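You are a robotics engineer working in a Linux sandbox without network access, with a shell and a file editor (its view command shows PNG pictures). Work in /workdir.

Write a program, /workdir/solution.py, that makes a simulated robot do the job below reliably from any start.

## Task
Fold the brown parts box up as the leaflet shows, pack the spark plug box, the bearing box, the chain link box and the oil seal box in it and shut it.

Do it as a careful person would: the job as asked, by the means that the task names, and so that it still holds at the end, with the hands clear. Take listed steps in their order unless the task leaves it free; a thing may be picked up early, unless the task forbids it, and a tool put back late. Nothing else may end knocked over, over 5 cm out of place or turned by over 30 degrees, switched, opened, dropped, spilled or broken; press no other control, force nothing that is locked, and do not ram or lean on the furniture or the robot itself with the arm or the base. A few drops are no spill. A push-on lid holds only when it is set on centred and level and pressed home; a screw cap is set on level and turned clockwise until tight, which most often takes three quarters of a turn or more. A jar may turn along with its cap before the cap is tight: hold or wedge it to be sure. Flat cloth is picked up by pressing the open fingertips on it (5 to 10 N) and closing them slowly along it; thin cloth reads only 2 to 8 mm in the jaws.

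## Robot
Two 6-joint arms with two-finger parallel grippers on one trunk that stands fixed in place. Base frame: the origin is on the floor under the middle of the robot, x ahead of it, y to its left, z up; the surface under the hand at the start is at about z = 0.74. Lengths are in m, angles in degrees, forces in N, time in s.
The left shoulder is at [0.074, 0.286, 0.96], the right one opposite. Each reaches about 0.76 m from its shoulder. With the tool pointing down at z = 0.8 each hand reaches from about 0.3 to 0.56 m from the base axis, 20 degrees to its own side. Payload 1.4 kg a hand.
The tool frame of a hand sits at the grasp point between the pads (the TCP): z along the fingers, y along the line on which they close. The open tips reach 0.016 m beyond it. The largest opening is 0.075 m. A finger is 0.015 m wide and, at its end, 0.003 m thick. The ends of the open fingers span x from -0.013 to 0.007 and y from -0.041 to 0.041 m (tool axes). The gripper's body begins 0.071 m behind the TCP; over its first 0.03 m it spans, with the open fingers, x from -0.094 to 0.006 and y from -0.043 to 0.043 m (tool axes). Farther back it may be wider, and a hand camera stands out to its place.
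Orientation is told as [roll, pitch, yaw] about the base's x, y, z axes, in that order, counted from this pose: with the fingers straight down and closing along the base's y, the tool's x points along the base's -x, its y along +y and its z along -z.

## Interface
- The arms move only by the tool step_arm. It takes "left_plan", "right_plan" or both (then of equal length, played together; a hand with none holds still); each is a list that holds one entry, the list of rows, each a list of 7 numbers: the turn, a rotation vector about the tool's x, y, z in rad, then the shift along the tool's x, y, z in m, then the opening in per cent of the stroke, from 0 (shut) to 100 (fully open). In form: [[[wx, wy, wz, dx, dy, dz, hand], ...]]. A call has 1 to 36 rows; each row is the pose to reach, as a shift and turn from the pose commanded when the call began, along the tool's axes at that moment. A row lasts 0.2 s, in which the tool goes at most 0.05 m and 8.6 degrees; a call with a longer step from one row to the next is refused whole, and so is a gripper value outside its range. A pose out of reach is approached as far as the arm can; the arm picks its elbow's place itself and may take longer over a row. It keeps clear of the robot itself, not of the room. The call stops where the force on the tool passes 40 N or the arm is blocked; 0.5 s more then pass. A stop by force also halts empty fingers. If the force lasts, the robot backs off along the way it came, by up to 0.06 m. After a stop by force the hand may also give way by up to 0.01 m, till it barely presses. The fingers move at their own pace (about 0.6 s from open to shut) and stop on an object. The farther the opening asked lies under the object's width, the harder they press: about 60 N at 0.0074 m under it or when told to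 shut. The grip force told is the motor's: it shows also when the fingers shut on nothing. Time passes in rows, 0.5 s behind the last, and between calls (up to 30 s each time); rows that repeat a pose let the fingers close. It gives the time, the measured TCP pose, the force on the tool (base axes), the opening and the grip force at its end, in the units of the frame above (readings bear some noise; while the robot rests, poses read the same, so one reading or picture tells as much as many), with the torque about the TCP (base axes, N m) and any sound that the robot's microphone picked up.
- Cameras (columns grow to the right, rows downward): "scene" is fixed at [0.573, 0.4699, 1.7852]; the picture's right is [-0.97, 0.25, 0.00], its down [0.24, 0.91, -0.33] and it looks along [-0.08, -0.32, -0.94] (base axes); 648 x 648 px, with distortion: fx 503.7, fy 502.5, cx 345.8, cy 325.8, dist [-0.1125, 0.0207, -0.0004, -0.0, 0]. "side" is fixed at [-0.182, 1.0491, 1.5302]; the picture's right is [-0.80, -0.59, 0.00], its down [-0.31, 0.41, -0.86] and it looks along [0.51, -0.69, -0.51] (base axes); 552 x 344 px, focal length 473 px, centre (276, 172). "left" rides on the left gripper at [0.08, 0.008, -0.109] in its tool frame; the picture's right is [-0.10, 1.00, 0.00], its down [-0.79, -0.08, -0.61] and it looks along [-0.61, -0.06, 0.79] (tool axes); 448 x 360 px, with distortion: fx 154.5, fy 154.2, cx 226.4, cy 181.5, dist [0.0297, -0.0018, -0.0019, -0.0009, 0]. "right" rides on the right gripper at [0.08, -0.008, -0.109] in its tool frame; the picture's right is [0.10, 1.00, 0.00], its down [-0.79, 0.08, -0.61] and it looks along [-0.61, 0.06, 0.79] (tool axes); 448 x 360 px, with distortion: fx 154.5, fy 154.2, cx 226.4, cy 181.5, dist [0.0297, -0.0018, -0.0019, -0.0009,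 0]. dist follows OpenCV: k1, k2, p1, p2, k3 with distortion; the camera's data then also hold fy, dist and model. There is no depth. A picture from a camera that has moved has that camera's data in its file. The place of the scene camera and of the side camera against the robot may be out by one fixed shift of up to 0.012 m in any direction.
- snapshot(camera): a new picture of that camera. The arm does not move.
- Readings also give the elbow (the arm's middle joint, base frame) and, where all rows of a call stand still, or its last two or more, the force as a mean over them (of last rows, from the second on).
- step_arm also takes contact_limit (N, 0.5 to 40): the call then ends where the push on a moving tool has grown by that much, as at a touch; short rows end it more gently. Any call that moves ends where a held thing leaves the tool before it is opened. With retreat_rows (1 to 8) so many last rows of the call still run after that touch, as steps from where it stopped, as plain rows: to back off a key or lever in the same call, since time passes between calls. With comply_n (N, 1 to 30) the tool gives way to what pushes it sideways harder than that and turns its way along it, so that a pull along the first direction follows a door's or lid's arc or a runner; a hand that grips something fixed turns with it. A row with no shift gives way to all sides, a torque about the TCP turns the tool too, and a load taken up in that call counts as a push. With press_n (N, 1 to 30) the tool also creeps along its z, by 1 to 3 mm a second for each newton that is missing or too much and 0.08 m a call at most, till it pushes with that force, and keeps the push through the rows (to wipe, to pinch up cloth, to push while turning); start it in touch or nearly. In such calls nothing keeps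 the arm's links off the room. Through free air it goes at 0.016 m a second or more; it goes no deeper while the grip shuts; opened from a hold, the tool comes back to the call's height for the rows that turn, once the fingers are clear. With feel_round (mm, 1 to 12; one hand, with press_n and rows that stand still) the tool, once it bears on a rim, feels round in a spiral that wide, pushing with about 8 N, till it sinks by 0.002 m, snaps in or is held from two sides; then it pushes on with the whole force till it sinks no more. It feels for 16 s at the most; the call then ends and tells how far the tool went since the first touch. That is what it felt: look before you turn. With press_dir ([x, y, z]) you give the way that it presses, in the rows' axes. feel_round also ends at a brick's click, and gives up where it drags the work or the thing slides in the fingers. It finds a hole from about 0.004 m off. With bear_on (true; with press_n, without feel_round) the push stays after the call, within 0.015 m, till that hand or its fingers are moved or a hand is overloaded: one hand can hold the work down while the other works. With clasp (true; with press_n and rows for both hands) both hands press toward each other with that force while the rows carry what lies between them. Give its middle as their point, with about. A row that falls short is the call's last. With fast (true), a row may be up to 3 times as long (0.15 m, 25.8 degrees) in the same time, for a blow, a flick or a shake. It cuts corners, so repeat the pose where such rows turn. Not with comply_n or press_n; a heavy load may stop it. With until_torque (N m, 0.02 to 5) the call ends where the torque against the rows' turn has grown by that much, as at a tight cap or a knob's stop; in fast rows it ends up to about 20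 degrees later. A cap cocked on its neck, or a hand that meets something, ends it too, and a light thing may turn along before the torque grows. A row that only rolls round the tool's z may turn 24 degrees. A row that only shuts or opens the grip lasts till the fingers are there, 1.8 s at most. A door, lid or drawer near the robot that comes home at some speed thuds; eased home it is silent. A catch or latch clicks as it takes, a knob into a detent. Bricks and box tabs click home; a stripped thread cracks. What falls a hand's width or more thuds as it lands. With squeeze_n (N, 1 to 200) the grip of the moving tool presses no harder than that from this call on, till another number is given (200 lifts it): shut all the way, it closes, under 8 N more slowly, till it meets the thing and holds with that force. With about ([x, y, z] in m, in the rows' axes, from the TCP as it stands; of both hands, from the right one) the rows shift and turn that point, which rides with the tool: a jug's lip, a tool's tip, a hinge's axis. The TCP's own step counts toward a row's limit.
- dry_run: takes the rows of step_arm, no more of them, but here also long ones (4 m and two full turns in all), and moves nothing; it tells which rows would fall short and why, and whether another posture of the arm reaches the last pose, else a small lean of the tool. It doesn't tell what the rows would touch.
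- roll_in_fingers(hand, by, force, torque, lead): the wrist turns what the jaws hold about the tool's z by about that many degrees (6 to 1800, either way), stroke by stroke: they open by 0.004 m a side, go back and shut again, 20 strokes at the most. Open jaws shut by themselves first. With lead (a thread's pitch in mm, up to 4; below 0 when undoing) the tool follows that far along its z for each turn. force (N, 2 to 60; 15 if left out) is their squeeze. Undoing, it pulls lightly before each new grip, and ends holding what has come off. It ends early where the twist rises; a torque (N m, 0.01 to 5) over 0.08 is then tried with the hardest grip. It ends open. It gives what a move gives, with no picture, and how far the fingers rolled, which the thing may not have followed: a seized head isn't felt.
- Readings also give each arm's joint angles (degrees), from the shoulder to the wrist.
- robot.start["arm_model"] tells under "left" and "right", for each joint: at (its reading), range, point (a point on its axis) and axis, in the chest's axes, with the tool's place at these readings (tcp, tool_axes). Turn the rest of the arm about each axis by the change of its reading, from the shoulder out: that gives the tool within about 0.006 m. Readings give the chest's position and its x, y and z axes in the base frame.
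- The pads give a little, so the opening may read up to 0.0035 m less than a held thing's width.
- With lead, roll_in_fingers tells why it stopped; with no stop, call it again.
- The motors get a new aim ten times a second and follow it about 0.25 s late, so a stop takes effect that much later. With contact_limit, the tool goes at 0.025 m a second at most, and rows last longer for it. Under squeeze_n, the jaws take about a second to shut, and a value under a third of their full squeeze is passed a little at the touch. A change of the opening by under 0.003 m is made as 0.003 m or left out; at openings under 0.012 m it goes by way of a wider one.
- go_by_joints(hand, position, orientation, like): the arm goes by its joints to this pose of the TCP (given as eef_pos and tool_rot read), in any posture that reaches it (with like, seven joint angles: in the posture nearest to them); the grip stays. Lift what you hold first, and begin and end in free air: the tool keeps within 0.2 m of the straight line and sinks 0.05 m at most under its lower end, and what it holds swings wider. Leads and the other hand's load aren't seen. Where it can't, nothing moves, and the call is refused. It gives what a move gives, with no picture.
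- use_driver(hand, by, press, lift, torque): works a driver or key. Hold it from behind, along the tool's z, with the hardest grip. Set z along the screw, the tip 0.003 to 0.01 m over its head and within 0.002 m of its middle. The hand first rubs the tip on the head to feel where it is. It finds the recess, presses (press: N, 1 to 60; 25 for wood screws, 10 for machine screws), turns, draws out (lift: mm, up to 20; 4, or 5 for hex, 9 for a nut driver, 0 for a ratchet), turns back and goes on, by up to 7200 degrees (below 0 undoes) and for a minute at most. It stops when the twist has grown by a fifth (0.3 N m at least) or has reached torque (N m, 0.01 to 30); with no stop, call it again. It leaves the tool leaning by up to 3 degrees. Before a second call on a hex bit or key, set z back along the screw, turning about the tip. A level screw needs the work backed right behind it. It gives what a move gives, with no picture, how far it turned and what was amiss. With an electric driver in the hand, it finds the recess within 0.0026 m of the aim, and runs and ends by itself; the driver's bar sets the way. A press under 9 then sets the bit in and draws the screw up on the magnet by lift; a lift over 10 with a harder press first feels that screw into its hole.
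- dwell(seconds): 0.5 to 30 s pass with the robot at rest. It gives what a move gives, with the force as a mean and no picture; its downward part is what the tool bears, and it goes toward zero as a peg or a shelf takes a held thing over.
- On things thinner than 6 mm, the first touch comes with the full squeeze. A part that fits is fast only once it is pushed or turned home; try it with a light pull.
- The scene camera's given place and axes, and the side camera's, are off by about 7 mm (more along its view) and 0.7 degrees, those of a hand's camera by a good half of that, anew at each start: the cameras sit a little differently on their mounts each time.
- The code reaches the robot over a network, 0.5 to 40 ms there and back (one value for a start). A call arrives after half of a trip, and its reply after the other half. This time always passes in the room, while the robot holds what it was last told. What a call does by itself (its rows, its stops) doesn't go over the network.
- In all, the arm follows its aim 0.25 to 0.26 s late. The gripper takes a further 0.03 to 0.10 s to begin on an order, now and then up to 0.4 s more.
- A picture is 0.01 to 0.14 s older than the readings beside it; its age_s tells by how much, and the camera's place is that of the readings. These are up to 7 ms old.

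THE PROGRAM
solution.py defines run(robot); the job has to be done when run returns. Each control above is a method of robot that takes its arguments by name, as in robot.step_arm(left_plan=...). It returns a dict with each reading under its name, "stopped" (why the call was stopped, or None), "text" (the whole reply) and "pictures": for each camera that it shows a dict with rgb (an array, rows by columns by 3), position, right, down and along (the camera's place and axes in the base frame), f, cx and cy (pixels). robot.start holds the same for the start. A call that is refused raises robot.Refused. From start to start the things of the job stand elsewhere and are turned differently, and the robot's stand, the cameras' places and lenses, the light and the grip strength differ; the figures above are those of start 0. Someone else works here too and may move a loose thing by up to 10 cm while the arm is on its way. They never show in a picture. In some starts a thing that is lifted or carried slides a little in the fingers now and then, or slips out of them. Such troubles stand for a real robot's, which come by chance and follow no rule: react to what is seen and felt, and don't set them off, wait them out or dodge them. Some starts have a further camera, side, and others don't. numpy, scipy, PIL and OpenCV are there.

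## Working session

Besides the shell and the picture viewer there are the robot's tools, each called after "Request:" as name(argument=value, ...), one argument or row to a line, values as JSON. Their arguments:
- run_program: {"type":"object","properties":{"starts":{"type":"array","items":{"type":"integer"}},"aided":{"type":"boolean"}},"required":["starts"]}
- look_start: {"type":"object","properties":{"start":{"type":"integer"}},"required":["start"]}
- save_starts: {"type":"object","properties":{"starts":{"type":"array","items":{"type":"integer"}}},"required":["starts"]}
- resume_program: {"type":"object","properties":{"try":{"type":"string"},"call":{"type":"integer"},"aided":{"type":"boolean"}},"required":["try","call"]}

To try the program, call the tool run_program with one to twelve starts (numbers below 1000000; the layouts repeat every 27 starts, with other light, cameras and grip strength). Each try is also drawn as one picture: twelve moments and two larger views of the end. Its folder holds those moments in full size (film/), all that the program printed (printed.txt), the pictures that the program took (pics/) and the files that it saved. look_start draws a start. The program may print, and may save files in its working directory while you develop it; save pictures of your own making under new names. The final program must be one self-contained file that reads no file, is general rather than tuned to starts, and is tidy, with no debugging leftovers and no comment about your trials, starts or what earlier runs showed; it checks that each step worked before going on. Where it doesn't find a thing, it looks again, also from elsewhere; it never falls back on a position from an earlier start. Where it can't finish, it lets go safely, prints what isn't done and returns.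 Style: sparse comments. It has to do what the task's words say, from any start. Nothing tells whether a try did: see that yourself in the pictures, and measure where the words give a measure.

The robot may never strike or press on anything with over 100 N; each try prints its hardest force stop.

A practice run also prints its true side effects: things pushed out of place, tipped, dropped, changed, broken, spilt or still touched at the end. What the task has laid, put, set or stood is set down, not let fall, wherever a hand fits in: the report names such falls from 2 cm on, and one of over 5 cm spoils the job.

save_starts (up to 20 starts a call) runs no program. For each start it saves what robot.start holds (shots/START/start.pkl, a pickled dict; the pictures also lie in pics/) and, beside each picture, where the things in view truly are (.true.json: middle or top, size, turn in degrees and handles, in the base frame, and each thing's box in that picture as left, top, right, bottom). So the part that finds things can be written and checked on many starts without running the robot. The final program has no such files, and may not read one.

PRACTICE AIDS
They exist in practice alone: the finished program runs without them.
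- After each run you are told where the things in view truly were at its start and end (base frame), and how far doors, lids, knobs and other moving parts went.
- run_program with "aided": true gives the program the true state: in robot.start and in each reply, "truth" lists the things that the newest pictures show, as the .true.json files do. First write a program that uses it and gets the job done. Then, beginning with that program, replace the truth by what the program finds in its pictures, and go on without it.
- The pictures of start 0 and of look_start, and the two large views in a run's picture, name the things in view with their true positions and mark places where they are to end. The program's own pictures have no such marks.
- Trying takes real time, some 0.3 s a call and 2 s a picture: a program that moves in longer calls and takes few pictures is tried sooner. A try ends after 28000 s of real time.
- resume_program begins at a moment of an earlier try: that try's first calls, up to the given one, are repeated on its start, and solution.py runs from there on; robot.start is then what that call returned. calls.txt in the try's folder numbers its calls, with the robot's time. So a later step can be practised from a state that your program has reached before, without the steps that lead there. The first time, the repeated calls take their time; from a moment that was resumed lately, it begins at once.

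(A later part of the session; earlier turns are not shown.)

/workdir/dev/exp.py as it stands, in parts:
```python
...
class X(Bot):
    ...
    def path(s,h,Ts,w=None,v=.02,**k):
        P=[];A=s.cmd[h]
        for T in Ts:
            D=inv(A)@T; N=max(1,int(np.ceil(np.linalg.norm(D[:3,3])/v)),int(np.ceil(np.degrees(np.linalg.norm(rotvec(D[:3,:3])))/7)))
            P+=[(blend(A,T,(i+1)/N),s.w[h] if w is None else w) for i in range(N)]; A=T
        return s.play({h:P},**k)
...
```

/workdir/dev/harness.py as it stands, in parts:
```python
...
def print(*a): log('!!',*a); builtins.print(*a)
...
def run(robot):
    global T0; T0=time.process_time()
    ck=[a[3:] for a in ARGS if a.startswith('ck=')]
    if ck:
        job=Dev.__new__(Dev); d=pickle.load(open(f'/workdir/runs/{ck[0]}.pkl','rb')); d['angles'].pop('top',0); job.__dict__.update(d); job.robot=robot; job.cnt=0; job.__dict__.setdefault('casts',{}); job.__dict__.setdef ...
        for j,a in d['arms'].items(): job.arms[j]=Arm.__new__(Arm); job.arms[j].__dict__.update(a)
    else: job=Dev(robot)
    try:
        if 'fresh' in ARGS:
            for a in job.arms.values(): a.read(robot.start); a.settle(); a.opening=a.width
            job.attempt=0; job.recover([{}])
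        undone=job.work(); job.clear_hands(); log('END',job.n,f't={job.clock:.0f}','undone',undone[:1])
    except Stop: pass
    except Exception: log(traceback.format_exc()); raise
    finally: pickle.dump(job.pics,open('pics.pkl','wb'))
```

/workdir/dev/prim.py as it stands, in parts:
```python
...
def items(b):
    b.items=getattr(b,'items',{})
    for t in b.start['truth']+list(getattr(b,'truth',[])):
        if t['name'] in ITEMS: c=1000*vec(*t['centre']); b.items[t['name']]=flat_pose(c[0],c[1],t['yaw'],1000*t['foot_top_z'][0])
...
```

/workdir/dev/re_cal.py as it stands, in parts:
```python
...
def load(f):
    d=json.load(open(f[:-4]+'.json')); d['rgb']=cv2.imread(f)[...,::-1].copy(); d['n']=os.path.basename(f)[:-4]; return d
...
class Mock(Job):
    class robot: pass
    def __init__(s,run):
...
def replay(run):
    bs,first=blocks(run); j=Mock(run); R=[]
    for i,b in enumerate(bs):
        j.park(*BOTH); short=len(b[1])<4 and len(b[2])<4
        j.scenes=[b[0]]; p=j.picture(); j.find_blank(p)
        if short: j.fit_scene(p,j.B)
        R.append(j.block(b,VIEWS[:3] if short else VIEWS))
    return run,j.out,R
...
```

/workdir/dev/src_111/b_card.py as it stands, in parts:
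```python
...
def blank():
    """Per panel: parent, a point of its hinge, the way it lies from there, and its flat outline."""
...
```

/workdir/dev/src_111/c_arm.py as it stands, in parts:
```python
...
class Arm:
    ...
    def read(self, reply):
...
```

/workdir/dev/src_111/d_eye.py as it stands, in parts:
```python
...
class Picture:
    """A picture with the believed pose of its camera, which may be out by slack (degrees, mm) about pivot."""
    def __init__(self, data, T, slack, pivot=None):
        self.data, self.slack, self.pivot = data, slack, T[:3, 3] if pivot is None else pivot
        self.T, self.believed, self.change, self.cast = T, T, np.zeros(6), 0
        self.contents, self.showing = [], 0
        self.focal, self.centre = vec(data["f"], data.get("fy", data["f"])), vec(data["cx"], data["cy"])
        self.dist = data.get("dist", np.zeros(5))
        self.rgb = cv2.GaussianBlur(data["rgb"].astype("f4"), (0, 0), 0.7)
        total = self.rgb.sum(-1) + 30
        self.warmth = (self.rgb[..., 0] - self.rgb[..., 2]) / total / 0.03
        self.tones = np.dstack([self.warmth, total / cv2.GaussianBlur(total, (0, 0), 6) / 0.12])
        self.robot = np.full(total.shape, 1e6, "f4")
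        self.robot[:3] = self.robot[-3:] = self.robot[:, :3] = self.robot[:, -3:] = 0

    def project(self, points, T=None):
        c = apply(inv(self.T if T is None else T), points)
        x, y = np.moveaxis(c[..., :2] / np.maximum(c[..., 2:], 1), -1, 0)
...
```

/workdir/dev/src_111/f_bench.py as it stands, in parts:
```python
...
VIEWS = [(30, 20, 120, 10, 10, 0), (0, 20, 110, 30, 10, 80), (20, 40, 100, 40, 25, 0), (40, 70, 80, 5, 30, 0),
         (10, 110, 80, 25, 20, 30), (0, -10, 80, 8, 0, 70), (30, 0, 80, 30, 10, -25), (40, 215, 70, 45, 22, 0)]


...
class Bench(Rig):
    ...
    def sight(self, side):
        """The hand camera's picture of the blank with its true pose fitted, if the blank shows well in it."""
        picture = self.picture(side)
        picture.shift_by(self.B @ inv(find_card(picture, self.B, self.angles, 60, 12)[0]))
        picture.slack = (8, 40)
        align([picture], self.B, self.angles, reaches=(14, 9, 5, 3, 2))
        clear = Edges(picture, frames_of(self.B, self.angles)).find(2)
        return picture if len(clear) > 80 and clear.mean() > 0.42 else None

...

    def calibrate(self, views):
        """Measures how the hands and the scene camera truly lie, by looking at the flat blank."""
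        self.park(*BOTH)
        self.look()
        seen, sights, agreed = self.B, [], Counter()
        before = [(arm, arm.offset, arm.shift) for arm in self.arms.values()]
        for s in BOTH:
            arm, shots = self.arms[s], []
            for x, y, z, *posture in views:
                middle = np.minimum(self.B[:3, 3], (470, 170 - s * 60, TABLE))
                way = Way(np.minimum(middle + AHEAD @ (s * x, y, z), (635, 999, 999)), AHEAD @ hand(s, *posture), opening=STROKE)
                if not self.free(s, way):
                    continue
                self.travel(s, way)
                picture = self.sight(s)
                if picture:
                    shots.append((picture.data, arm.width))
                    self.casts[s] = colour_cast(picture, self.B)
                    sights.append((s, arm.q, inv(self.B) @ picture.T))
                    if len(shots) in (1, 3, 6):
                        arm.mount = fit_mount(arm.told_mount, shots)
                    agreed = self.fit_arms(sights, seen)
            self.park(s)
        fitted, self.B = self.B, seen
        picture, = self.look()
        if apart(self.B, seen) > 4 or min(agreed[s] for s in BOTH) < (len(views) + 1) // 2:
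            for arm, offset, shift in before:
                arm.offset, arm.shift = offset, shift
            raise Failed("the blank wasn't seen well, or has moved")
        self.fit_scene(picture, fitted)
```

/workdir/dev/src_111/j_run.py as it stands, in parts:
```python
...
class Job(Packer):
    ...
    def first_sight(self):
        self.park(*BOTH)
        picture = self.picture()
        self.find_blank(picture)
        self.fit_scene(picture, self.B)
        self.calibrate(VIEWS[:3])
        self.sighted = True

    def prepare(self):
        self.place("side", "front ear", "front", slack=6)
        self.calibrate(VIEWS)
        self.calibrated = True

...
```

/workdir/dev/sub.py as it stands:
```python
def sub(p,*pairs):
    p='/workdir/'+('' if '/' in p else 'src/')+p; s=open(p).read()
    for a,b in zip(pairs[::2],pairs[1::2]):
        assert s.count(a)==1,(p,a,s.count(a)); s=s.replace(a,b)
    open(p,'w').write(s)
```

```bash
cd /workdir && python dev/re_cal.py 116_start179 | head -16; python - <<'E'
import cv2,glob,numpy as np,os
R={}
for d in sorted(glob.glob('/workdir/runs/*')):
    s=d.split('start')[1]
    for c in ('left','right','scene'):
        fs=[f for f in sorted(glob.glob(d+f'/pics/0[0-2]?_{c}.png')) if '000_' not in f][:3]
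        if len(fs)==3 and (s,c) not in R and os.path.exists(d+f'/pics/000_{c}.png'):
            I=[cv2.imread(f) for f in fs]; i0=cv2.imread(d+f'/pics/000_{c}.png')
            R[s,c]=(np.mean([(i[:170,:,0]>250).mean() for i in I]),np.mean([(i[:170,:,2]>250).mean() for i in I]),np.mean([i.mean() for i in I]),np.std([i.mean() for i in I]),i0.mean())
print(len(R))
L=sorted(R.items(),key=lambda k:-k[1][2])
for k,v in L[:12]+L[-6:]: print(k,np.round(v,2))
i=cv2.imread('/workdir/runs/116_start179/pics/007_left.png')[...,::-1]; print(i[20,60:110:4].tolist()); print(i[60,340:400:5].tolist())
print(len(os.listdir('/workdir/shots')))
E
```

```text
116_start179
   007_left   -- n=111 clear=0.27 change [  1  -2   0 -13  -7   3]             res 2.2deg 15mm   final clear 0.18
   010_left   -- n=102 clear=0.10 change [ -6  -4  -2   3 -38  31]             res 7.6deg 49mm   final clear 0.01
   012_left   -- n=100 clear=0.17 change [  1  -1   0 -15  -7   2]             res 1.6deg 16mm   final clear 0.07
   016_right  ok n=134 clear=0.63 change [ -2   1  -1 -10 -11   1]             res 2.2deg 22mm   final clear 0.04
   019_right  ok n=150 clear=0.48 change [ 0  0 -1 -1 -1 -3]                   res 2.7deg 24mm   final clear 0.04
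   021_right  ok n=114 clear=0.58 change [ 0 -1  1  2  0 -1]                   res 1.9deg 21mm   final clear 0.05
  calib FAILED [0. 0. 0. 0. 0. 0.] [0. 0. 0.] [0. 0. 0. 0. 0. 0.] [0. 0. 0.] tips [0. 0. 0.] [0. 0. 0.] box [388.4 158.  -83.3]
   034_left   -- n=110 clear=0.31 change [  1  -2   0 -10  -6   4]             res 2.1deg 12mm   final clear 0.24
   037_left   -- n=103 clear=0.10 change [ -4  -7  -5  -3 -34  21]             res 9.5deg 40mm   final clear 0.02
   039_left   -- n=101 clear=0.25 change [ -3   0   1 -20  -4  24]             res 3.0deg 31mm   final clear 0.09
   043_right  ok n=131 clear=0.60 change [ -2   0   0 -12 -15  -2]             res 1.7deg 19mm   final clear 0.03
   046_right  ok n=150 clear=0.48 change [ 0  0 -1 -2 -2 -1]                   res 2.4deg 22mm   final clear 0.03
   048_right  ok n=113 clear=0.58 change [ 0 -1  1  2  1 -1]                   res 1.9deg 19mm   final clear 0.06
  calib FAILED [0. 0. 0. 0. 0. 0.] [0. 0. 0.] [0. 0. 0. 0. 0. 0.] [0. 0. 0.] tips [0. 0. 0.] [0. 0. 0.] box [391.  158.  -83.3]
   061_left   -- n=102 clear=0.11 change [0 0 1 0 0 5]                         res 1.1deg 5mm   final clear 0.07
288
('179', 'left') [  0.33   0.67 180.93  12.13 187.64]
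('107', 'right') [1.0000e-02 2.8000e-01 1.4626e+02 1.4490e+01 1.4139e+02]
('15', 'right') [  0.     0.35 144.31   8.77 129.31]
('133', 'right') [2.0000e-02 2.6000e-01 1.4346e+02 8.4200e+00 1.0773e+02]
('158', 'right') [1.0000e-02 4.0000e-01 1.4314e+02 7.5900e+00 1.2755e+02]
('124', 'right') [1.0000e-02 2.1000e-01 1.4183e+02 7.1800e+00 1.3757e+02]
('104', 'right') [1.0000e-02 2.6000e-01 1.4067e+02 8.5000e+00 9.5180e+01]
('158', 'scene') [0.0000e+00 0.0000e+00 1.3633e+02 1.2000e-01 1.3615e+02]
('155', 'scene') [0.0000e+00 0.0000e+00 1.3627e+02 3.0000e-02 1.3624e+02]
('158', 'left') [  0.     0.2  135.38   9.92 135.21]
('124', 'left') [  0.     0.18 134.56   9.67 146.08]
('172', 'right') [  0.     0.32 134.5    2.94 131.17]
('82', 'scene') [0.000e+00 0.000e+00 8.917e+01 3.000e-02 8.990e+01]
('8', 'left') [ 0.    0.   88.6   5.49 89.8 ]
('129', 'left') [ 0.    0.   88.52  9.13 95.47]
('76', 'left') [ 0.    0.   86.86  6.52 89.33]
('110', 'left') [ 0.    0.   84.89 10.79 83.52]
('128', 'left') [ 0.    0.   81.99  6.86 91.84]
[[235, 239, 237], [234, 238, 236], [232, 236, 235], [255, 254, 223], [254, 255, 215], [255, 255, 217], [255, 255, 221], [255, 254, 222], [255, 255, 224], [254, 254, 222], [255, 255, 225], [255, 255, 227], [255, 255, 223]]
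[[255, 247, 187], [255, 255, 197], [255, 255, 223], [253, 252, 244], [255, 255, 252], [254, 254, 254], [255, 255, 255], [255, 255, 255], [254, 255, 255], [255, 254, 253], [255, 255, 255], [255, 254, 254]]
77
```

Request:
save_starts(
  starts=[1000,1001,1002,1003,1004,1005,1006,1007,1008,1009,1010,1011,1012,1013,1014,1015,1016,1017,1018,1019],
)

```text
shots/1000: start.pkl, pics/000_scene.true.json, pics/000_right.true.json, pics/000_left.true.json, pics/000_side.true.json
shots/1001: start.pkl, pics/000_scene.true.json, pics/000_right.true.json, pics/000_left.true.json, pics/000_side.true.json
shots/1002: start.pkl, pics/000_scene.true.json, pics/000_right.true.json, pics/000_left.true.json, pics/000_side.true.json
shots/1003: start.pkl, pics/000_scene.true.json, pics/000_right.true.json, pics/000_left.true.json, pics/000_side.true.json
shots/1004: start.pkl, pics/000_scene.true.json, pics/000_right.true.json, pics/000_left.true.json, pics/000_side.true.json
shots/1005: start.pkl, pics/000_scene.true.json, pics/000_right.true.json, pics/000_left.true.json, pics/000_side.true.json
shots/1006: start.pkl, pics/000_scene.true.json, pics/000_right.true.json, pics/000_left.true.json, pics/000_side.true.json
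shots/1007: start.pkl, pics/000_scene.true.json, pics/000_right.true.json, pics/000_left.true.json, pics/000_side.true.json
shots/1008: start.pkl, pics/000_scene.true.json, pics/000_right.true.json, pics/000_left.true.json, pics/000_side.true.json
shots/1009: start.pkl, pics/000_scene.true.json, pics/000_right.true.json, pics/000_left.true.json, pics/000_side.true.json
shots/1010: start.pkl, pics/000_scene.true.json, pics/000_right.true.json, pics/000_left.true.json, pics/000_side.true.json
shots/1011: start.pkl, pics/000_scene.true.json, pics/000_right.true.json, pics/000_left.true.json, pics/000_side.true.json
shots/1012: start.pkl, pics/000_scene.true.json, pics/000_right.true.json, pics/000_left.true.json, pics/000_side.true.json
shots/1013: start.pkl, pics/000_scene.true.json, pics/000_right.true.json, pics/000_left.true.json, pics/000_side.true.json
shots/1014: start.pkl, pics/000_scene.true.json, pics/000_right.true.json, pics/000_left.true.json, pics/000_side.true.json
shots/1015: start.pkl, pics/000_scene.true.json, pics/000_right.true.json, pics/000_left.true.json, pics/000_side.true.json
shots/1016: start.pkl, pics/000_scene.true.json, pics/000_right.true.json, pics/000_left.true.json, pics/000_side.true.json
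shots/1017: start.pkl, pics/000_scene.true.json, pics/000_right.true.json, pics/000_left.true.json, pics/000_side.true.json
shots/1018: start.pkl, pics/000_scene.true.json, pics/000_right.true.json, pics/000_left.true.json, pics/000_side.true.json
shots/1019: start.pkl, pics/000_scene.true.json, pics/000_right.true.json, pics/000_left.true.json, pics/000_side.true.json
```

Request:
save_starts(
  starts=[1020,1021,1022,1023,1024,1025,1026,1027,1028,1029,1030,1031,1032,1033,1034,1035,1036,1037,1038,1039],
)

```text
shots/1020: start.pkl, pics/000_scene.true.json, pics/000_right.true.json, pics/000_left.true.json, pics/000_side.true.json
shots/1021: start.pkl, pics/000_scene.true.json, pics/000_right.true.json, pics/000_left.true.json, pics/000_side.true.json
shots/1022: start.pkl, pics/000_scene.true.json, pics/000_right.true.json, pics/000_left.true.json, pics/000_side.true.json
shots/1023: start.pkl, pics/000_scene.true.json, pics/000_right.true.json, pics/000_left.true.json, pics/000_side.true.json
shots/1024: start.pkl, pics/000_scene.true.json, pics/000_right.true.json, pics/000_left.true.json, pics/000_side.true.json
shots/1025: start.pkl, pics/000_scene.true.json, pics/000_right.true.json, pics/000_left.true.json, pics/000_side.true.json
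shots/1026: start.pkl, pics/000_scene.true.json, pics/000_right.true.json, pics/000_left.true.json, pics/000_side.true.json
shots/1027: start.pkl, pics/000_scene.true.json, pics/000_right.true.json, pics/000_left.true.json, pics/000_side.true.json
shots/1028: start.pkl, pics/000_scene.true.json, pics/000_right.true.json, pics/000_left.true.json, pics/000_side.true.json
shots/1029: start.pkl, pics/000_scene.true.json, pics/000_right.true.json, pics/000_left.true.json, pics/000_side.true.json
shots/1030: start.pkl, pics/000_scene.true.json, pics/000_right.true.json, pics/000_left.true.json, pics/000_side.true.json
shots/1031: start.pkl, pics/000_scene.true.json, pics/000_right.true.json, pics/000_left.true.json, pics/000_side.true.json
shots/1032: start.pkl, pics/000_scene.true.json, pics/000_right.true.json, pics/000_left.true.json, pics/000_side.true.json
shots/1033: start.pkl, pics/000_scene.true.json, pics/000_right.true.json, pics/000_left.true.json, pics/000_side.true.json
shots/1034: start.pkl, pics/000_scene.true.json, pics/000_right.true.json, pics/000_left.true.json, pics/000_side.true.json
shots/1035: start.pkl, pics/000_scene.true.json, pics/000_right.true.json, pics/000_left.true.json, pics/000_side.true.json
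shots/1036: start.pkl, pics/000_scene.true.json, pics/000_right.true.json, pics/000_left.true.json, pics/000_side.true.json
shots/1037: start.pkl, pics/000_scene.true.json, pics/000_right.true.json, pics/000_left.true.json, pics/000_side.true.json
shots/1038: start.pkl, pics/000_scene.true.json, pics/000_right.true.json, pics/000_left.true.json, pics/000_side.true.json
shots/1039: start.pkl, pics/000_scene.true.json, pics/000_right.true.json, pics/000_left.true.json, pics/000_side.true.json
```

Request:
save_starts(
  starts=[1040,1041,1042,1043,1044,1045,1046,1047,1048,1049,1050,1051,1052,1053,1054,1055,1056,1057,1058,1059],
)

```text
shots/1040: start.pkl, pics/000_scene.true.json, pics/000_right.true.json, pics/000_left.true.json, pics/000_side.true.json
shots/1041: start.pkl, pics/000_scene.true.json, pics/000_right.true.json, pics/000_left.true.json, pics/000_side.true.json
shots/1042: start.pkl, pics/000_scene.true.json, pics/000_right.true.json, pics/000_left.true.json, pics/000_side.true.json
shots/1043: start.pkl, pics/000_scene.true.json, pics/000_right.true.json, pics/000_left.true.json, pics/000_side.true.json
shots/1044: start.pkl, pics/000_scene.true.json, pics/000_right.true.json, pics/000_left.true.json, pics/000_side.true.json
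shots/1045: start.pkl, pics/000_scene.true.json, pics/000_right.true.json, pics/000_left.true.json, pics/000_side.true.json
shots/1046: start.pkl, pics/000_scene.true.json, pics/000_right.true.json, pics/000_left.true.json, pics/000_side.true.json
shots/1047: start.pkl, pics/000_scene.true.json, pics/000_right.true.json, pics/000_left.true.json, pics/000_side.true.json
shots/1048: start.pkl, pics/000_scene.true.json, pics/000_right.true.json, pics/000_left.true.json, pics/000_side.true.json
shots/1049: start.pkl, pics/000_scene.true.json, pics/000_right.true.json, pics/000_left.true.json, pics/000_side.true.json
shots/1050: start.pkl, pics/000_scene.true.json, pics/000_right.true.json, pics/000_left.true.json, pics/000_side.true.json
shots/1051: start.pkl, pics/000_scene.true.json, pics/000_right.true.json, pics/000_left.true.json, pics/000_side.true.json
shots/1052: start.pkl, pics/000_scene.true.json, pics/000_right.true.json, pics/000_left.true.json, pics/000_side.true.json
shots/1053: start.pkl, pics/000_scene.true.json, pics/000_right.true.json, pics/000_left.true.json, pics/000_side.true.json
shots/1054: start.pkl, pics/000_scene.true.json, pics/000_right.true.json, pics/000_left.true.json, pics/000_side.true.json
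shots/1055: start.pkl, pics/000_scene.true.json, pics/000_right.true.json, pics/000_left.true.json, pics/000_side.true.json
shots/1056: start.pkl, pics/000_scene.true.json, pics/000_right.true.json, pics/000_left.true.json, pics/000_side.true.json
shots/1057: start.pkl, pics/000_scene.true.json, pics/000_right.true.json, pics/000_left.true.json, pics/000_side.true.json
shots/1058: start.pkl, pics/000_scene.true.json, pics/000_right.true.json, pics/000_left.true.json, pics/000_side.true.json
shots/1059: start.pkl, pics/000_scene.true.json, pics/000_right.true.json, pics/000_left.true.json, pics/000_side.true.json
```

```bash
cd /workdir && cat > dev/expo.py <<'E'
import cv2,glob,numpy as np,os,pickle
np.set_printoptions(precision=2,suppress=True)
for c in ('left','right','scene'):
    R={}
    for f in glob.glob(f'/workdir/shots/*/pics/000_{c}.png')+glob.glob(f'/workdir/runs/*/pics/000_{c}.png'):
        s=f.split('/')[3].split('start')[-1]
        if s not in R: i=cv2.imread(f); R[s]=(round(i.mean()),round((i[...,0]>250).mean(),2))
    L=sorted(R.items(),key=lambda k:-k[1][0]); print(c,len(L),*[f'{k}:{v[0]}/{v[1]}' for k,v in L[:7]+L[-5:]])
E
python dev/expo.py
```

```text
left 188 179:188/0.28 24:152/0.04 124:146/0.05 1012:139/0.03 20:137/0.01 158:135/0.05 1041:134/0.01 110:84/0.0 138:83/0.0 1030:83/0.0 1014:77/0.0 1040:75/0.0
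right 188 107:141/0.03 124:138/0.02 38:136/0.02 1015:133/0.02 1012:131/0.01 172:131/0.0 1006:129/0.01 175:77/0.0 71:75/0.0 148:73/0.0 1007:73/0.0 72:65/0.0
scene 188 1028:145/0.02 104:138/0.01 155:136/0.01 158:136/0.01 179:134/0.01 54:134/0.01 20:133/0.01 1038:85/0.0 1040:84/0.0 1039:83/0.0 1042:82/0.0 3:76/0.0
```

```bash
cd /workdir && cp -r src dev/src_116 && PYTHONPATH=dev python - <<'E'
from sub import sub
sub('d_eye.py','''        self.robot[:3] = self.robot[-3:] = self.robot[:, :3] = self.robot[:, -3:] = 0
''','''        self.robot[:3] = self.robot[-3:] = self.robot[:, :3] = self.robot[:, -3:] = 0
        washed_out = cv2.erode(self.rgb.min(-1), np.ones((7, 7))) > 242
        self.robot[washed_out] = 0
''')
E
python dev/re_cal.py 116_start179 | grep left; cat > /tmp/v.py <<'E'
import sys; sys.path.insert(0,'/workdir/dev')
from re_cal import *
ims=[]
for n in ('007','010','012'):
    d=load(f'/workdir/runs/116_start179/pics/{n}_left.png'); p=Picture(d,np.eye(4),None)
    w=cv2.applyColorMap((p.warmth*50+50).clip(0,255).astype('u1'),cv2.COLORMAP_TURBO); w[p.robot==0]=0; ims.append(w)
cv2.imwrite('/tmp/m.png',np.hstack(ims))
E
python /tmp/v.py
```

```text
   007_left   -- n= 79 clear=0.31 change [  1  -2   0 -12  -7   3]             res 2.2deg 15mm   final clear 0.24
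   010_left   -- n= 57 clear=0.17 change [ -6  -4  -2   3 -38  31]             res 7.6deg 49mm   final clear 0.04
   012_left   -- n= 33 clear=0.49 change [  1  -1   0 -14  -7   2]             res 1.7deg 16mm   final clear 0.21
   034_left   -- n=100 clear=0.32 change [  1  -2   0 -10  -6   4]             res 2.1deg 12mm   final clear 0.28
   037_left   -- n= 77 clear=0.12 change [ -4  -4  -1  12 -25  39]             res 6.2deg 48mm   final clear 0.03
   039_left   -- n= 35 clear=0.50 change [  2  -1   0 -12  -7   2]             res 2.1deg 14mm   final clear 0.24
   061_left   -- n= 34 clear=0.31 change [0 0 1 0 0 5]                         res 1.1deg 5mm   final clear 0.23
   064_left   -- n= 69 clear=0.11 change [ -6  -4  -2   4 -33  26]             res 7.5deg 42mm   final clear 0.10
   066_left   -- n= 51 clear=0.39 change [ 1 -1 -1 -9 -6  2]                   res 1.8deg 11mm   final clear 0.16
   088_left   -- n= 80 clear=0.33 change [ 2 -2  0 -7 -6  4]                   res 2.5deg 10mm   final clear 0.18
   090_left   -- n= 78 clear=0.16 change [ -3  -2   0   6 -22  16]             res 3.7deg 28mm   final clear 0.09
   093_left   -- n= 37 clear=0.47 change [ 1 -1  0 -6 -6  2]                   res 1.7deg 9mm   final clear 0.17
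   114_left   -- n= 41 clear=0.24 change [ 5 -2 -2 14 35 20]                   res 5.3deg 43mm   final clear 0.17
   116_left   -- n= 49 clear=0.20 change [ -6  -4  -2   1 -33  39]             res 7.4deg 51mm   final clear 0.05
   119_left   -- n= 33 clear=0.52 change [ 2 -1  0 -4 -6  2]                   res 2.1deg 8mm   final clear 0.08
```

View /tmp/m.png

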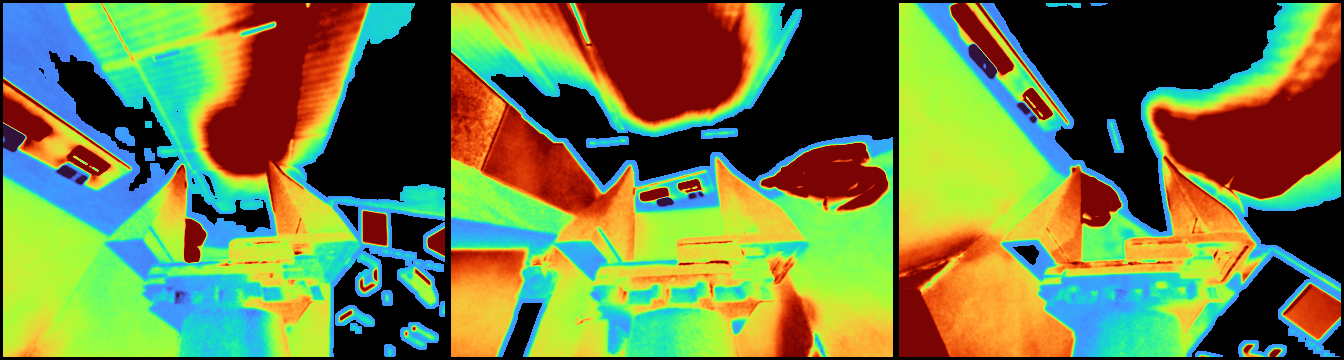

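```bash
cd /workdir && PYTHONPATH=dev python - <<'E'
from sub import sub
sub('d_eye.py','''        self.warmth = (self.rgb[..., 0] - self.rgb[..., 2]) / total / 0.03
''','''        fading = np.interp(self.rgb[..., 1], (246, 255), (1, 0.45)).astype("f4")
        self.warmth = (self.rgb[..., 0] - self.rgb[..., 2]) / total / fading / 0.03
''')
sub('f_bench.py','''(30, 0, 80, 30, 10, -25), (40, 215, 70, 45, 22, 0)]
''','''(30, 0, 80, 30, 10, -25), (40, 215, 70, 45, 22, 0),
         (100, 90, 80, 15, 0, 0), (100, -30, 80, 15, -10, 20), (70, 160, 80, 30, 10, 0), (20, 10, 110, 0, -15, 0)]
''','''len(clear) > 80 and clear.mean() > 0.42 else None''','''clear.sum() > 34 / (1 + self.attempt) and clear.mean() > 0.42 - 0.05 * self.attempt else None''',
'''    def calibrate(self, views):
        """Measures how the hands and the scene camera truly lie, by looking at the flat blank."""
''','''    def calibrate(self, count):
        """Measures how the hands and the scene camera truly lie, from that many views of the flat blank or more."""
''','''            for x, y, z, *posture in views:
''','''            for k, (x, y, z, *posture) in enumerate(VIEWS):
                if k >= count and agreed[s] > count / 2:
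                    break
''','''< (len(views) + 1) // 2:''','''< count / 2:''')
sub('j_run.py','self.calibrate(VIEWS[:3])','self.calibrate(3)','self.calibrate(VIEWS)','self.calibrate(8)')
s=open('dev/re_cal.py').read().replace("VIEWS[:3] if short else VIEWS","3 if short else 8").replace("    class robot: pass","    attempt=0\n    class robot: pass"); open('dev/re_cal.py','w').write(s)
E
python dev/re_cal.py 116_start179 | grep "left\|calib"; python dev/build.py dev
```

```text
   007_left   ok n= 79 clear=0.46 change [  1  -2   0 -14  -8   4]             res 2.1deg 20mm   final clear 0.22
   010_left   -- n= 51 clear=0.29 change [ -5  -3  -3  -2 -36  12]             res 6.7deg 51mm   final clear 0.07
   012_left   -- n= 30 clear=0.54 change [ 0  0 -1 -3  1 -1]                   res 1.9deg 24mm   final clear 0.10
  calib FAILED [0. 0. 0. 0. 0. 0.] [0. 0. 0.] [0. 0. 0. 0. 0. 0.] [0. 0. 0.] tips [0. 0. 0.] [0. 0. 0.] box [388.4 158.  -83.3]
   034_left   ok n= 96 clear=0.47 change [  2  -1   1 -16  -9   5]             res 2.3deg 19mm   final clear 0.27
   037_left   -- n= 77 clear=0.19 change [ -3  -3 -10 -41 -21  27]             res 10.2deg 72mm   final clear 0.05
   039_left   -- n= 31 clear=0.54 change [ 0  0 -1 -3 -1 -1]                   res 2.3deg 21mm   final clear 0.15
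  calib FAILED [0. 0. 0. 0. 0. 0.] [0. 0. 0.] [0. 0. 0. 0. 0. 0.] [0. 0. 0.] tips [0. 0. 0.] [0. 0. 0.] box [391.1 158.  -83.3]
   061_left   -- n= 28 clear=0.48 change [  0   0   1 -13  -1   3]             res 1.5deg 14mm   final clear 0.50
   064_left   -- n= 68 clear=0.18 change [ -5  -4  -7 -20 -44   9]             res 9.6deg 49mm   final clear 0.06
   066_left   -- n= 49 clear=0.44 change [  1  -1   0 -13  -7   2]             res 1.3deg 14mm   final clear 0.19
  calib FAILED [0. 0. 0. 0. 0. 0.] [0. 0. 0.] [0. 0. 0. 0. 0. 0.] [0. 0. 0.] tips [0. 0. 0.] [0. 0. 0.] box [394.  158.  -83.3]
   088_left   ok n= 78 clear=0.46 change [  1  -1   0 -11  -6   5]             res 2.1deg 13mm   final clear 0.36
   090_left   -- n= 73 clear=0.20 change [ -5  -6 -11 -28 -18  13]             res 13.7deg 49mm   final clear 0.08
   093_left   -- n= 36 clear=0.51 change [ 0  0  0 -2 -3  1]                   res 1.6deg 16mm   final clear 0.24
  calib FAILED [0. 0. 0. 0. 0. 0.] [0. 0. 0.] [0. 0. 0. 0. 0. 0.] [0. 0. 0.] tips [0. 0. 0.] [0. 0. 0.] box [397.  159.4 -83.3]
   114_left   -- n= 41 clear=0.45 change [ 1 -2  0 -9 -6  6]                   res 2.2deg 12mm   final clear 0.34
   116_left   -- n= 43 clear=0.31 change [ -6  -4  -6 -16 -51   8]             res 9.2deg 54mm   final clear 0.05
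   119_left   -- n= 31 clear=0.54 change [ 1 -1  0 -8 -7  2]                   res 1.8deg 11mm   final clear 0.23
  calib FAILED [0. 0. 0. 0. 0. 0.] [0. 0. 0.] [0. 0. 0. 0. 0. 0.] [0. 0. 0.] tips [0. 0. 0.] [0. 0. 0.] box [399.5 159.  -83.3]
dev 2073 lines
```

Request:
run_program(
  starts=[179],
  aided=true,
)

```text
start 179: the program ran to its end; ended at 1260 s after 763 calls; force stops 0; side effects: none; picture: runs/121_start179/film.png
truly, at the start (base frame, m): brown parts box middle [0.405, 0.166, 0.741], turned -83.0 degrees; spark plug box middle [0.407, -0.184, 0.76], turned -62.0 degrees; brown parts box inside top [0.407, 0.166, 0.743], turned -83.0 degrees; bearing box middle [0.447, -0.259, 0.758], turned -62.0 degrees; chain link box middle [0.509, -0.129, 0.758], turned -62.0 degrees; oil seal box middle [0.549, -0.204, 0.757], turned -62.0 degrees; brown parts box front wall middle [0.309, 0.154, 0.741], turned to -0.0 degrees (shut 90.0, open 0.0); brown parts box wall top middle [0.28, 0.15, 0.741], turned to -0.0 degrees (shut 90.0, open 0.0); brown parts box right front ear middle [0.324, 0.033, 0.741], turned to -0.0 degrees (shut 90.0, open 0.0); brown parts box inner wall middle [0.252, 0.146, 0.741], turned to -0.0 degrees (shut 90.0, open 0.0); brown parts box right side middle [0.421, 0.045, 0.741], turned to 0.0 degrees (shut 90.0, open 0.0); brown parts box left front ear middle [0.293, 0.275, 0.741], turned to -0.0 degrees (shut 90.0, open 0.0); brown parts box left side middle [0.389, 0.287, 0.741], turned to 0.0 degrees (shut 90.0, open 0.0); brown parts box back wall middle [0.502, 0.179, 0.741], turned to -0.0 degrees (shut 90.0, open 0.0); brown parts box right back ear middle [0.517, 0.058, 0.741], turned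 to 0.0 degrees (shut 90.0, open 0.0); order board middle [0.479, -0.196, 0.744], turned -62.0 degrees
truly, at the end (base frame, m): brown parts box middle [0.36, 0.044, 0.741], turned -83.0 degrees; spark plug box middle [0.326, 0.063, 0.754], turned 6.0 degrees; brown parts box inside top [0.362, 0.044, 0.743], turned -83.0 degrees; bearing box middle [0.375, 0.089, 0.752], turned 5.0 degrees; chain link box middle [0.403, 0.03, 0.752], turned 6.0 degrees; oil seal box middle [0.347, -0.012, 0.751], turned 6.0 degrees; brown parts box left side middle [0.349, 0.14, 0.767], turned to 90.3 degrees (shut 90.0, open 0.0); brown parts box left lid wing middle [0.355, 0.134, 0.77], turned to 95.5 degrees (shut 90.0, open 0.0); brown parts box left front ear middle [0.284, 0.103, 0.767], turned to 89.6 degrees (shut 90.0, open 0.0); brown parts box left back ear middle [0.42, 0.12, 0.767], turned to 89.5 degrees (shut 90.0, open 0.0); order board middle [0.479, -0.196, 0.744], turned -62.0 degrees; brown parts box wall top middle [0.292, 0.036, 0.793], turned to 90.2 degrees (shut 90.0, open 0.0); brown parts box lid middle [0.367, 0.045, 0.789], turned to 95.1 degrees (shut 90.0, open 0.0); brown parts box front wall middle [0.289, 0.036, 0.767], turned to 89.4 degrees (shut 90.0, open 0.0); brown parts box inner wall middle [0.296, 0.037, 0.767], turned to 89.0 degrees (shut 90.0, open 0.0); brown parts box right side middle [0.371, -0.051, 0.767], turned to 91.5 degrees (shut 90.0, open 0.0)
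truly, parts that move: brown parts box front wall turns from 90 (shut) to 0 (open) degrees: -0 at the start, -0 to 90.6 on the way, 89.4 at the end; brown parts box wall top turns from 90 (shut) to 0 (open) degrees: -0 at the start, -0 to 98.2 on the way, 90.2 at the end; brown parts box right front ear turns from 90 (shut) to 0 (open) degrees: -0 at the start, -76.6 to 157.5 on the way, 89.6 at the end; brown parts box inner wall turns from 90 (shut) to 0 (open) degrees: -0 at the start, -0 to 104.9 on the way, 89 at the end; brown parts box right side turns from 90 (shut) to 0 (open) degrees: 0 at the start, 0 to 160.5 on the way, 91.5 at the end; brown parts box left front ear turns from 90 (shut) to 0 (open) degrees: -0 at the start, -78.9 to 161.2 on the way, 89.6 at the end; brown parts box left side turns from 90 (shut) to 0 (open) degrees: 0 at the start, 0 to 161.5 on the way, 90.3 at the end; brown parts box back wall turns from 90 (shut) to 0 (open) degrees: -0 at the start, -1.1 to 90.5 on the way, 87.7 at the end
find the blank: the blank wasn't seen well, or has moved
find the blank: the blank wasn't seen well, or has moved
lay the blank ready: the blank wasn't seen well, or has moved
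lay the blank ready: the blank wasn't seen well, or has moved
lay the blank ready: the blank wasn't seen well, or has moved
lay the blank ready: the blank wasn't seen well, or has moved
```

```bash
cd /workdir && dev/gs 117; grep "calib\|no sight" runs/117_start179/log.txt | cut -c1-220
```

```text
== 117*grep: /workdir/runs/117*/log.txt: No such file or directory
grep: /workdir/runs/117*/log.txt: No such file or directory
grep: /workdir/runs/117*/log.txt: No such file or directory
grep: /workdir/runs/117*/log.txt: No such file or directory
grep: runs/117_start179/log.txt: No such file or directory
```

```bash
cd /workdir && ls runs | tail -3; dev/gs 121; grep "calib\|no sight" runs/121_start179/log.txt | cut -c1-220 | awk '/no sight/{printf "%s/%s ",$3,$4;next}{print ""; print}'; python dev/re_cal.py 121_start179 | tail -62 | cut -c1-150
```

```text
116_start181
116_start182
121_start179
== 121_start179 3 FIND THE BLANK; 5 LAY THE BLANK READY; END 763 t=1260 undone [] back=87/88 lid=96/95 flap=54/85
!! find the blank: the blank wasn't seen well, or has moved
!! find the blank: the blank wasn't seen well, or has moved
!! lay the blank ready: the blank wasn't seen well, or has moved
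!! lay the blank ready: the blank wasn't seen well, or has moved
!! lay the blank ready: the blank wasn't seen well, or has moved
!! lay the blank ready: the blank wasn't seen well, or has moved

 4 calibrate box(389,158,-83) err(6,-17,-0.3) m 44
8/-1 10/-1 12/-1 14/-1 16/-1 18/-1 20/-1 22/-1 24/-1 26/-1 28/-1 
 37 calibrate box(389,158,-83) err(6,-17,-0.3) m 44

  calib [0. 0. 0. 0. 0. 0.] [0. 0. 0.] [0. 0. 0. 0. 0. 0.] [0. 0. 0.] box(389,158,-83) err(6,-17,-0.3) items 4

 45 calibrate box(392,158,-83) err(6,-14,-0.3) m 43
47/-1 49/-1 51/-1 53/-1 55/-1 59/-1 61/-1 63/-1 65/-1 69/-1 
 78 calibrate box(392,158,-83) err(6,-14,-0.3) m 44

  calib [0. 0. 0. 0. 0. 0.] [0. 0. 0.] [0. 0. 0. 0. 0. 0.] [0. 0. 0.] box(392,158,-83) err(6,-14,-0.3) items 4

 87 calibrate box(394,158,-83) err(7,-12,-0.3) m 44
91/-1 
 102 calibrate box(394,158,-83) err(7,-12,-0.3) m 44

  calib [-0.3 -0.9 -2.1  3.2  0.4  0.5] [  0.   0. -13.] [-0.1 -2.6  2.5  1.6  1.   0.5] [ -1.  -1. -11.] box(396,161,-83) err(4,-9,-0.3) items 4

 118 calibrate box(449,106,-86) err(5,-10,-1.2) m 59
120/-1 122/-1 128/-1 130/-1 132/-1 134/-1 136/-1 138/-1 140/-1 
 159 calibrate box(449,106,-86) err(5,-10,-1.2) m 59

  calib [-0.3 -0.9 -2.1  3.2  0.4  0.5] [  0.   0. -13.] [-0.1 -2.6  2.5  1.6  1.   0.5] [ -1.  -1. -11.] box(449,106,-86) err(5,-10,-1.2) items 4

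 172 calibrate box(449,106,-86) err(5,-10,-1.2) m 59
174/-1 176/-1 180/-1 182/-1 184/-1 186/-1 188/-1 190/-1 194/-1 196/-1 
 215 calibrate box(449,106,-86) err(5,-10,-1.2) m 59

  calib [-0.3 -0.9 -2.1  3.2  0.4  0.5] [  0.   0. -13.] [-0.1 -2.6  2.5  1.6  1.   0.5] [ -1.  -1. -11.] box(449,106,-86) err(5,-10,-1.2) items 4

 228 calibrate box(449,106,-86) err(5,-10,-1.2) m 59
230/-1 232/-1 236/-1 238/-1 240/-1 
 261 calibrate box(449,106,-86) err(5,-10,-1.2) m 59

  calib [-0.3 -0.9 -2.1  3.2  0.4  0.5] [  0.   0. -13.] [-0.1 -2.6  2.5  1.6  1.   0.5] [ -1.  -1. -11.] box(449,106,-86) err(5,-10,-1.2) items 4

 275 calibrate box(449,106,-86) err(5,-10,-1.2) m 59
277/-1 279/-1 283/-1 
 304 calibrate box(449,106,-86) err(5,-10,-1.2) m 59

  calib [-0.3 -0.9 -2.1  3.2  0.4  0.5] [  0.   0. -13.] [-0.1 -2.6  2.5  1.6  1.   0.5] [ -1.  -1. -11.] box(449,106,-86) err(5,-10,-1.2) items 4

 317 calibrate box(449,106,-86) err(5,-10,-1.2) m 59
335/-1 
 356 calibrate box(449,106,-86) err(5,-10,-1.2) m 60

  calib [ 0.4 -0.7 -0.4 -0.9  1.1  0.4] [-5. -4. -2.] [-1.  -0.3  0.9  0.9  0.6  0.2] [1. 3. 0.] box(461,109,-86) err(3,3,-1.5) items 4
   216_left   -- n= 57 clear=0.43 change [ -1  -2   1 -12 -12   0]             res 2.9deg 17mm   final clear 0.05
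   218_left   ok n= 94 clear=0.43 change [  1  -2   1 -18  -6   2]             res 2.4deg 19mm   final clear 0.15
   221_left   -- n= 38 clear=0.12 change [ 0  1  0 -2  0 -3]                   res 1.8deg 18mm   final clear 0.07
   223_left   -- n= 68 clear=0.32 change [-3 -3  0 -5 -8 32]                   res 5.2deg 43mm   final clear 0.14
   226_right  ok n=106 clear=0.63 change [ -1   1  -2 -12 -17  -2]             res 1.4deg 25mm   final clear 0.08
   228_right  ok n=111 clear=0.55 change [ 0  0  0  6 -2 -1]                   res 2.3deg 23mm   final clear 0.07
   231_right  ok n= 97 clear=0.60 change [-1  0  0 -1  4 -2]                   res 2.2deg 23mm   final clear 0.06
   233_right  ok n=103 clear=0.60 change [ 2 -1  0  2  7  2]                   res 1.4deg 19mm   final clear 0.05
   235_right  ok n=111 clear=0.59 change [-1  0 -1 -2 -3 -2]                   res 3.0deg 24mm   final clear 0.07
   237_right  ok n=108 clear=0.59 change [ 0  0 -1 -1  4 -1]                   res 2.3deg 22mm   final clear 0.08
   239_right  ok n= 97 clear=0.60 change [ 0 -1  1  1 -1 -1]                   res 1.5deg 23mm   final clear 0.10
   241_right  ok n= 75 clear=0.60 change [ 0  0 -1 -1 -2  1]                   res 2.6deg 22mm   final clear 0.05
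  calib FAILED [0. 0. 0. 0. 0. 0.] [0. 0. 0.] [0. 0. 0. 0. 0. 0.] [0. 0. 0.] tips [0. 0. 0.] [0. 0. 0.] box [441.2 103.1 -86.2]
   259_left   -- n= 58 clear=0.24 change [ -5  -6  -8  -3 -37  26]             res 11.3deg 45mm   final clear 0.07
   261_left   -- n= 57 clear=0.28 change [ -4  -3  -8 -33 -33  13]             res 9.6deg 49mm   final clear 0.04
   263_left   -- n= 36 clear=0.20 change [  1  -1   0   6 -14  16]             res 1.3deg 22mm   final clear 0.12
   265_left   -- n= 42 clear=0.16 change [ 0 -8 11 11 -1  8]                   res 13.4deg 14mm   final clear 0.11
   267_left   -- n= 69 clear=0.30 change [ -4  -3  -1   7 -19  28]             res 5.3deg 34mm   final clear 0.08
   269_left   -- n= 66 clear=0.25 change [ -3   1   1  -4 -37   4]             res 3.3deg 37mm   final clear 0.01
   272_left   -- n= 50 clear=0.29 change [ 0 -2 -2  9 -5  6]                   res 2.4deg 12mm   final clear 0.08
   275_right  ok n=104 clear=0.60 change [ -1   1  -1 -17 -15  -3]             res 1.8deg 23mm   final clear 0.05
   277_right  ok n=117 clear=0.54 change [ 0  0 -1  2 -2 -2]                   res 2.4deg 24mm   final clear 0.05
   279_right  ok n= 95 clear=0.61 change [-1  0  0  2  3  0]                   res 2.2deg 21mm   final clear 0.08
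   281_right  ok n=105 clear=0.61 change [2 0 0 3 5 3]                         res 1.2deg 17mm   final clear 0.06
   284_right  ok n=112 clear=0.59 change [-1  0 -1 -1 -4 -1]                   res 3.0deg 23mm   final clear 0.06
   286_right  ok n= 99 clear=0.53 change [ 0  0 -1  1  1 -2]                   res 2.3deg 21mm   final clear 0.03
   288_right  ok n= 84 clear=0.61 change [ 0 -1  1 -2 -2 -1]                   res 1.7deg 24mm   final clear 0.07
   290_right  ok n= 74 clear=0.61 change [ 0  0  0 -2 -3  0]                   res 2.6deg 23mm   final clear 0.05
  calib FAILED [0. 0. 0. 0. 0. 0.] [0. 0. 0.] [0. 0. 0. 0. 0. 0.] [0. 0. 0.] tips [0. 0. 0.] [0. 0. 0.] box [441.2 103.1 -86.2]
   308_left   -- n= 57 clear=0.27 change [ -4  -6  -5   4 -27  28]             res 8.9deg 39mm   final clear 0.10
   310_left   -- n= 63 clear=0.21 change [ -5  -1 -10 -32 -42   5]             res 11.1deg 53mm   final clear 0.07
   312_left   -- n= 36 clear=0.20 change [  1  -1   0   9 -15  15]             res 1.8deg 23mm   final clear 0.15
   314_left   -- n= 63 clear=0.13 change [ 1 -2  2 11 15 25]                   res 2.9deg 31mm   final clear 0.09
   316_left   -- n= 56 clear=0.36 change [ -3  -4  -5 -22 -31  18]             res 7.3deg 42mm   final clear 0.06
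   320_right  ok n=107 clear=0.60 change [ -1   0  -1 -16 -15  -2]             res 1.6deg 22mm   final clear 0.03
   322_right  ok n=110 clear=0.55 change [ 1  1 -1  2 -6  0]                   res 2.9deg 24mm   final clear 0.08
   324_right  ok n= 95 clear=0.65 change [ 0 -1  0 -4  2 -1]                   res 1.5deg 25mm   final clear 0.11
   326_right  ok n=104 clear=0.61 change [ 2 -1  0  1  7  1]                   res 1.2deg 17mm   final clear 0.07
   328_right  ok n=112 clear=0.60 change [-1  0 -1 -2 -4 -2]                   res 2.5deg 23mm   final clear 0.07
   330_right  ok n=101 clear=0.53 change [1 0 0 3 4 5]                         res 1.7deg 17mm   final clear 0.05
   332_right  ok n= 90 clear=0.56 change [-1 -1  1  2  1 -1]                   res 2.1deg 22mm   final clear 0.06
   334_right  ok n= 74 clear=0.60 change [ 0  0 -1 -4 -4 -2]                   res 2.7deg 23mm   final clear 0.05
  calib FAILED [0. 0. 0. 0. 0. 0.] [0. 0. 0.] [0. 0. 0. 0. 0. 0.] [0. 0. 0.] tips [0. 0. 0.] [0. 0. 0.] box [441.2 103.1 -86.2]
   352_left   ok n=100 clear=0.51 change [  1  -1   0 -19  -8   5]             res 0.9deg 2mm   final clear 0.22
   354_left   -- n= 67 clear=0.20 change [ -3  -6 -10 -38 -32  10]             res 11.9deg 49mm   final clear 0.16
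   356_left   -- n= 44 clear=0.36 change [ 0 -2  1  4  1  1]                   res 0.7deg 3mm   final clear 0.36
   358_left   ok n= 84 clear=0.44 change [-2 -2  1  0 -3  2]                   res 0.9deg 2mm   final clear 0.20
   360_left   -- n= 63 clear=0.26 change [ -3  -6  -2  26 -44   1]             res 6.1deg 53mm   final clear 0.37
   362_left   ok n=120 clear=0.49 change [ 0  0  0  3 -3 -2]                   res 0.4deg 2mm   final clear 0.44
   364_left   -- n= 57 clear=0.40 change [ 1  0  0 -3  0 -1]                   res 1.4deg 4mm   final clear 0.23
   366_left   -- n= 36 clear=0.40 change [ 1  0  0 -1 -1 -2]                   res 0.9deg 3mm   final clear 0.11
   369_left   -- n= 58 clear=0.17 change [  3   0  -9  58 -19   2]             res 9.4deg 63mm   final clear 0.20
   371_left   ok n= 75 clear=0.46 change [ 0 -1  0 -1  2 -1]                   res 1.0deg 1mm   final clear 0.32
   374_right  ok n=101 clear=0.65 change [ -1   1  -2   1 -15  -1]             res 0.6deg 2mm   final clear 0.44
   376_right  ok n=114 clear=0.55 change [-1  1  0  2 -2 -3]                   res 0.7deg 3mm   final clear 0.36
   378_right  ok n= 95 clear=0.62 change [-1  0  1 -1  4 -1]                   res 1.6deg 2mm   final clear 0.52
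   380_right  ok n=102 clear=0.64 change [ 1 -1  0  1  2  1]                   res 1.1deg 3mm   final clear 0.22
   382_right  ok n=113 clear=0.61 change [-1  0 -1 -4 -2 -1]                   res 0.9deg 3mm   final clear 0.45
   384_right  ok n= 98 clear=0.56 change [ 1  0 -1  3 -1 -1]                   res 1.2deg 3mm   final clear 0.49
   387_right  ok n= 83 clear=0.56 change [-1 -1  1 -2  1 -1]                   res 1.3deg 2mm   final clear 0.43
   389_right  ok n= 81 clear=0.58 change [ 0  0 -1 -3 -3 -1]                   res 0.5deg 1mm   final clear 0.48
  calib ok [ 1.  -0.4 -0.7 -0.4  1.1  1.5] [-6.  1. -2.] [-0.7 -0.1  0.3  1.2  0.7  0.4] [ 0. -2. -0.] tips [ 0. -5.  2.] [  0. -12.  -3.] box [457.4 
```

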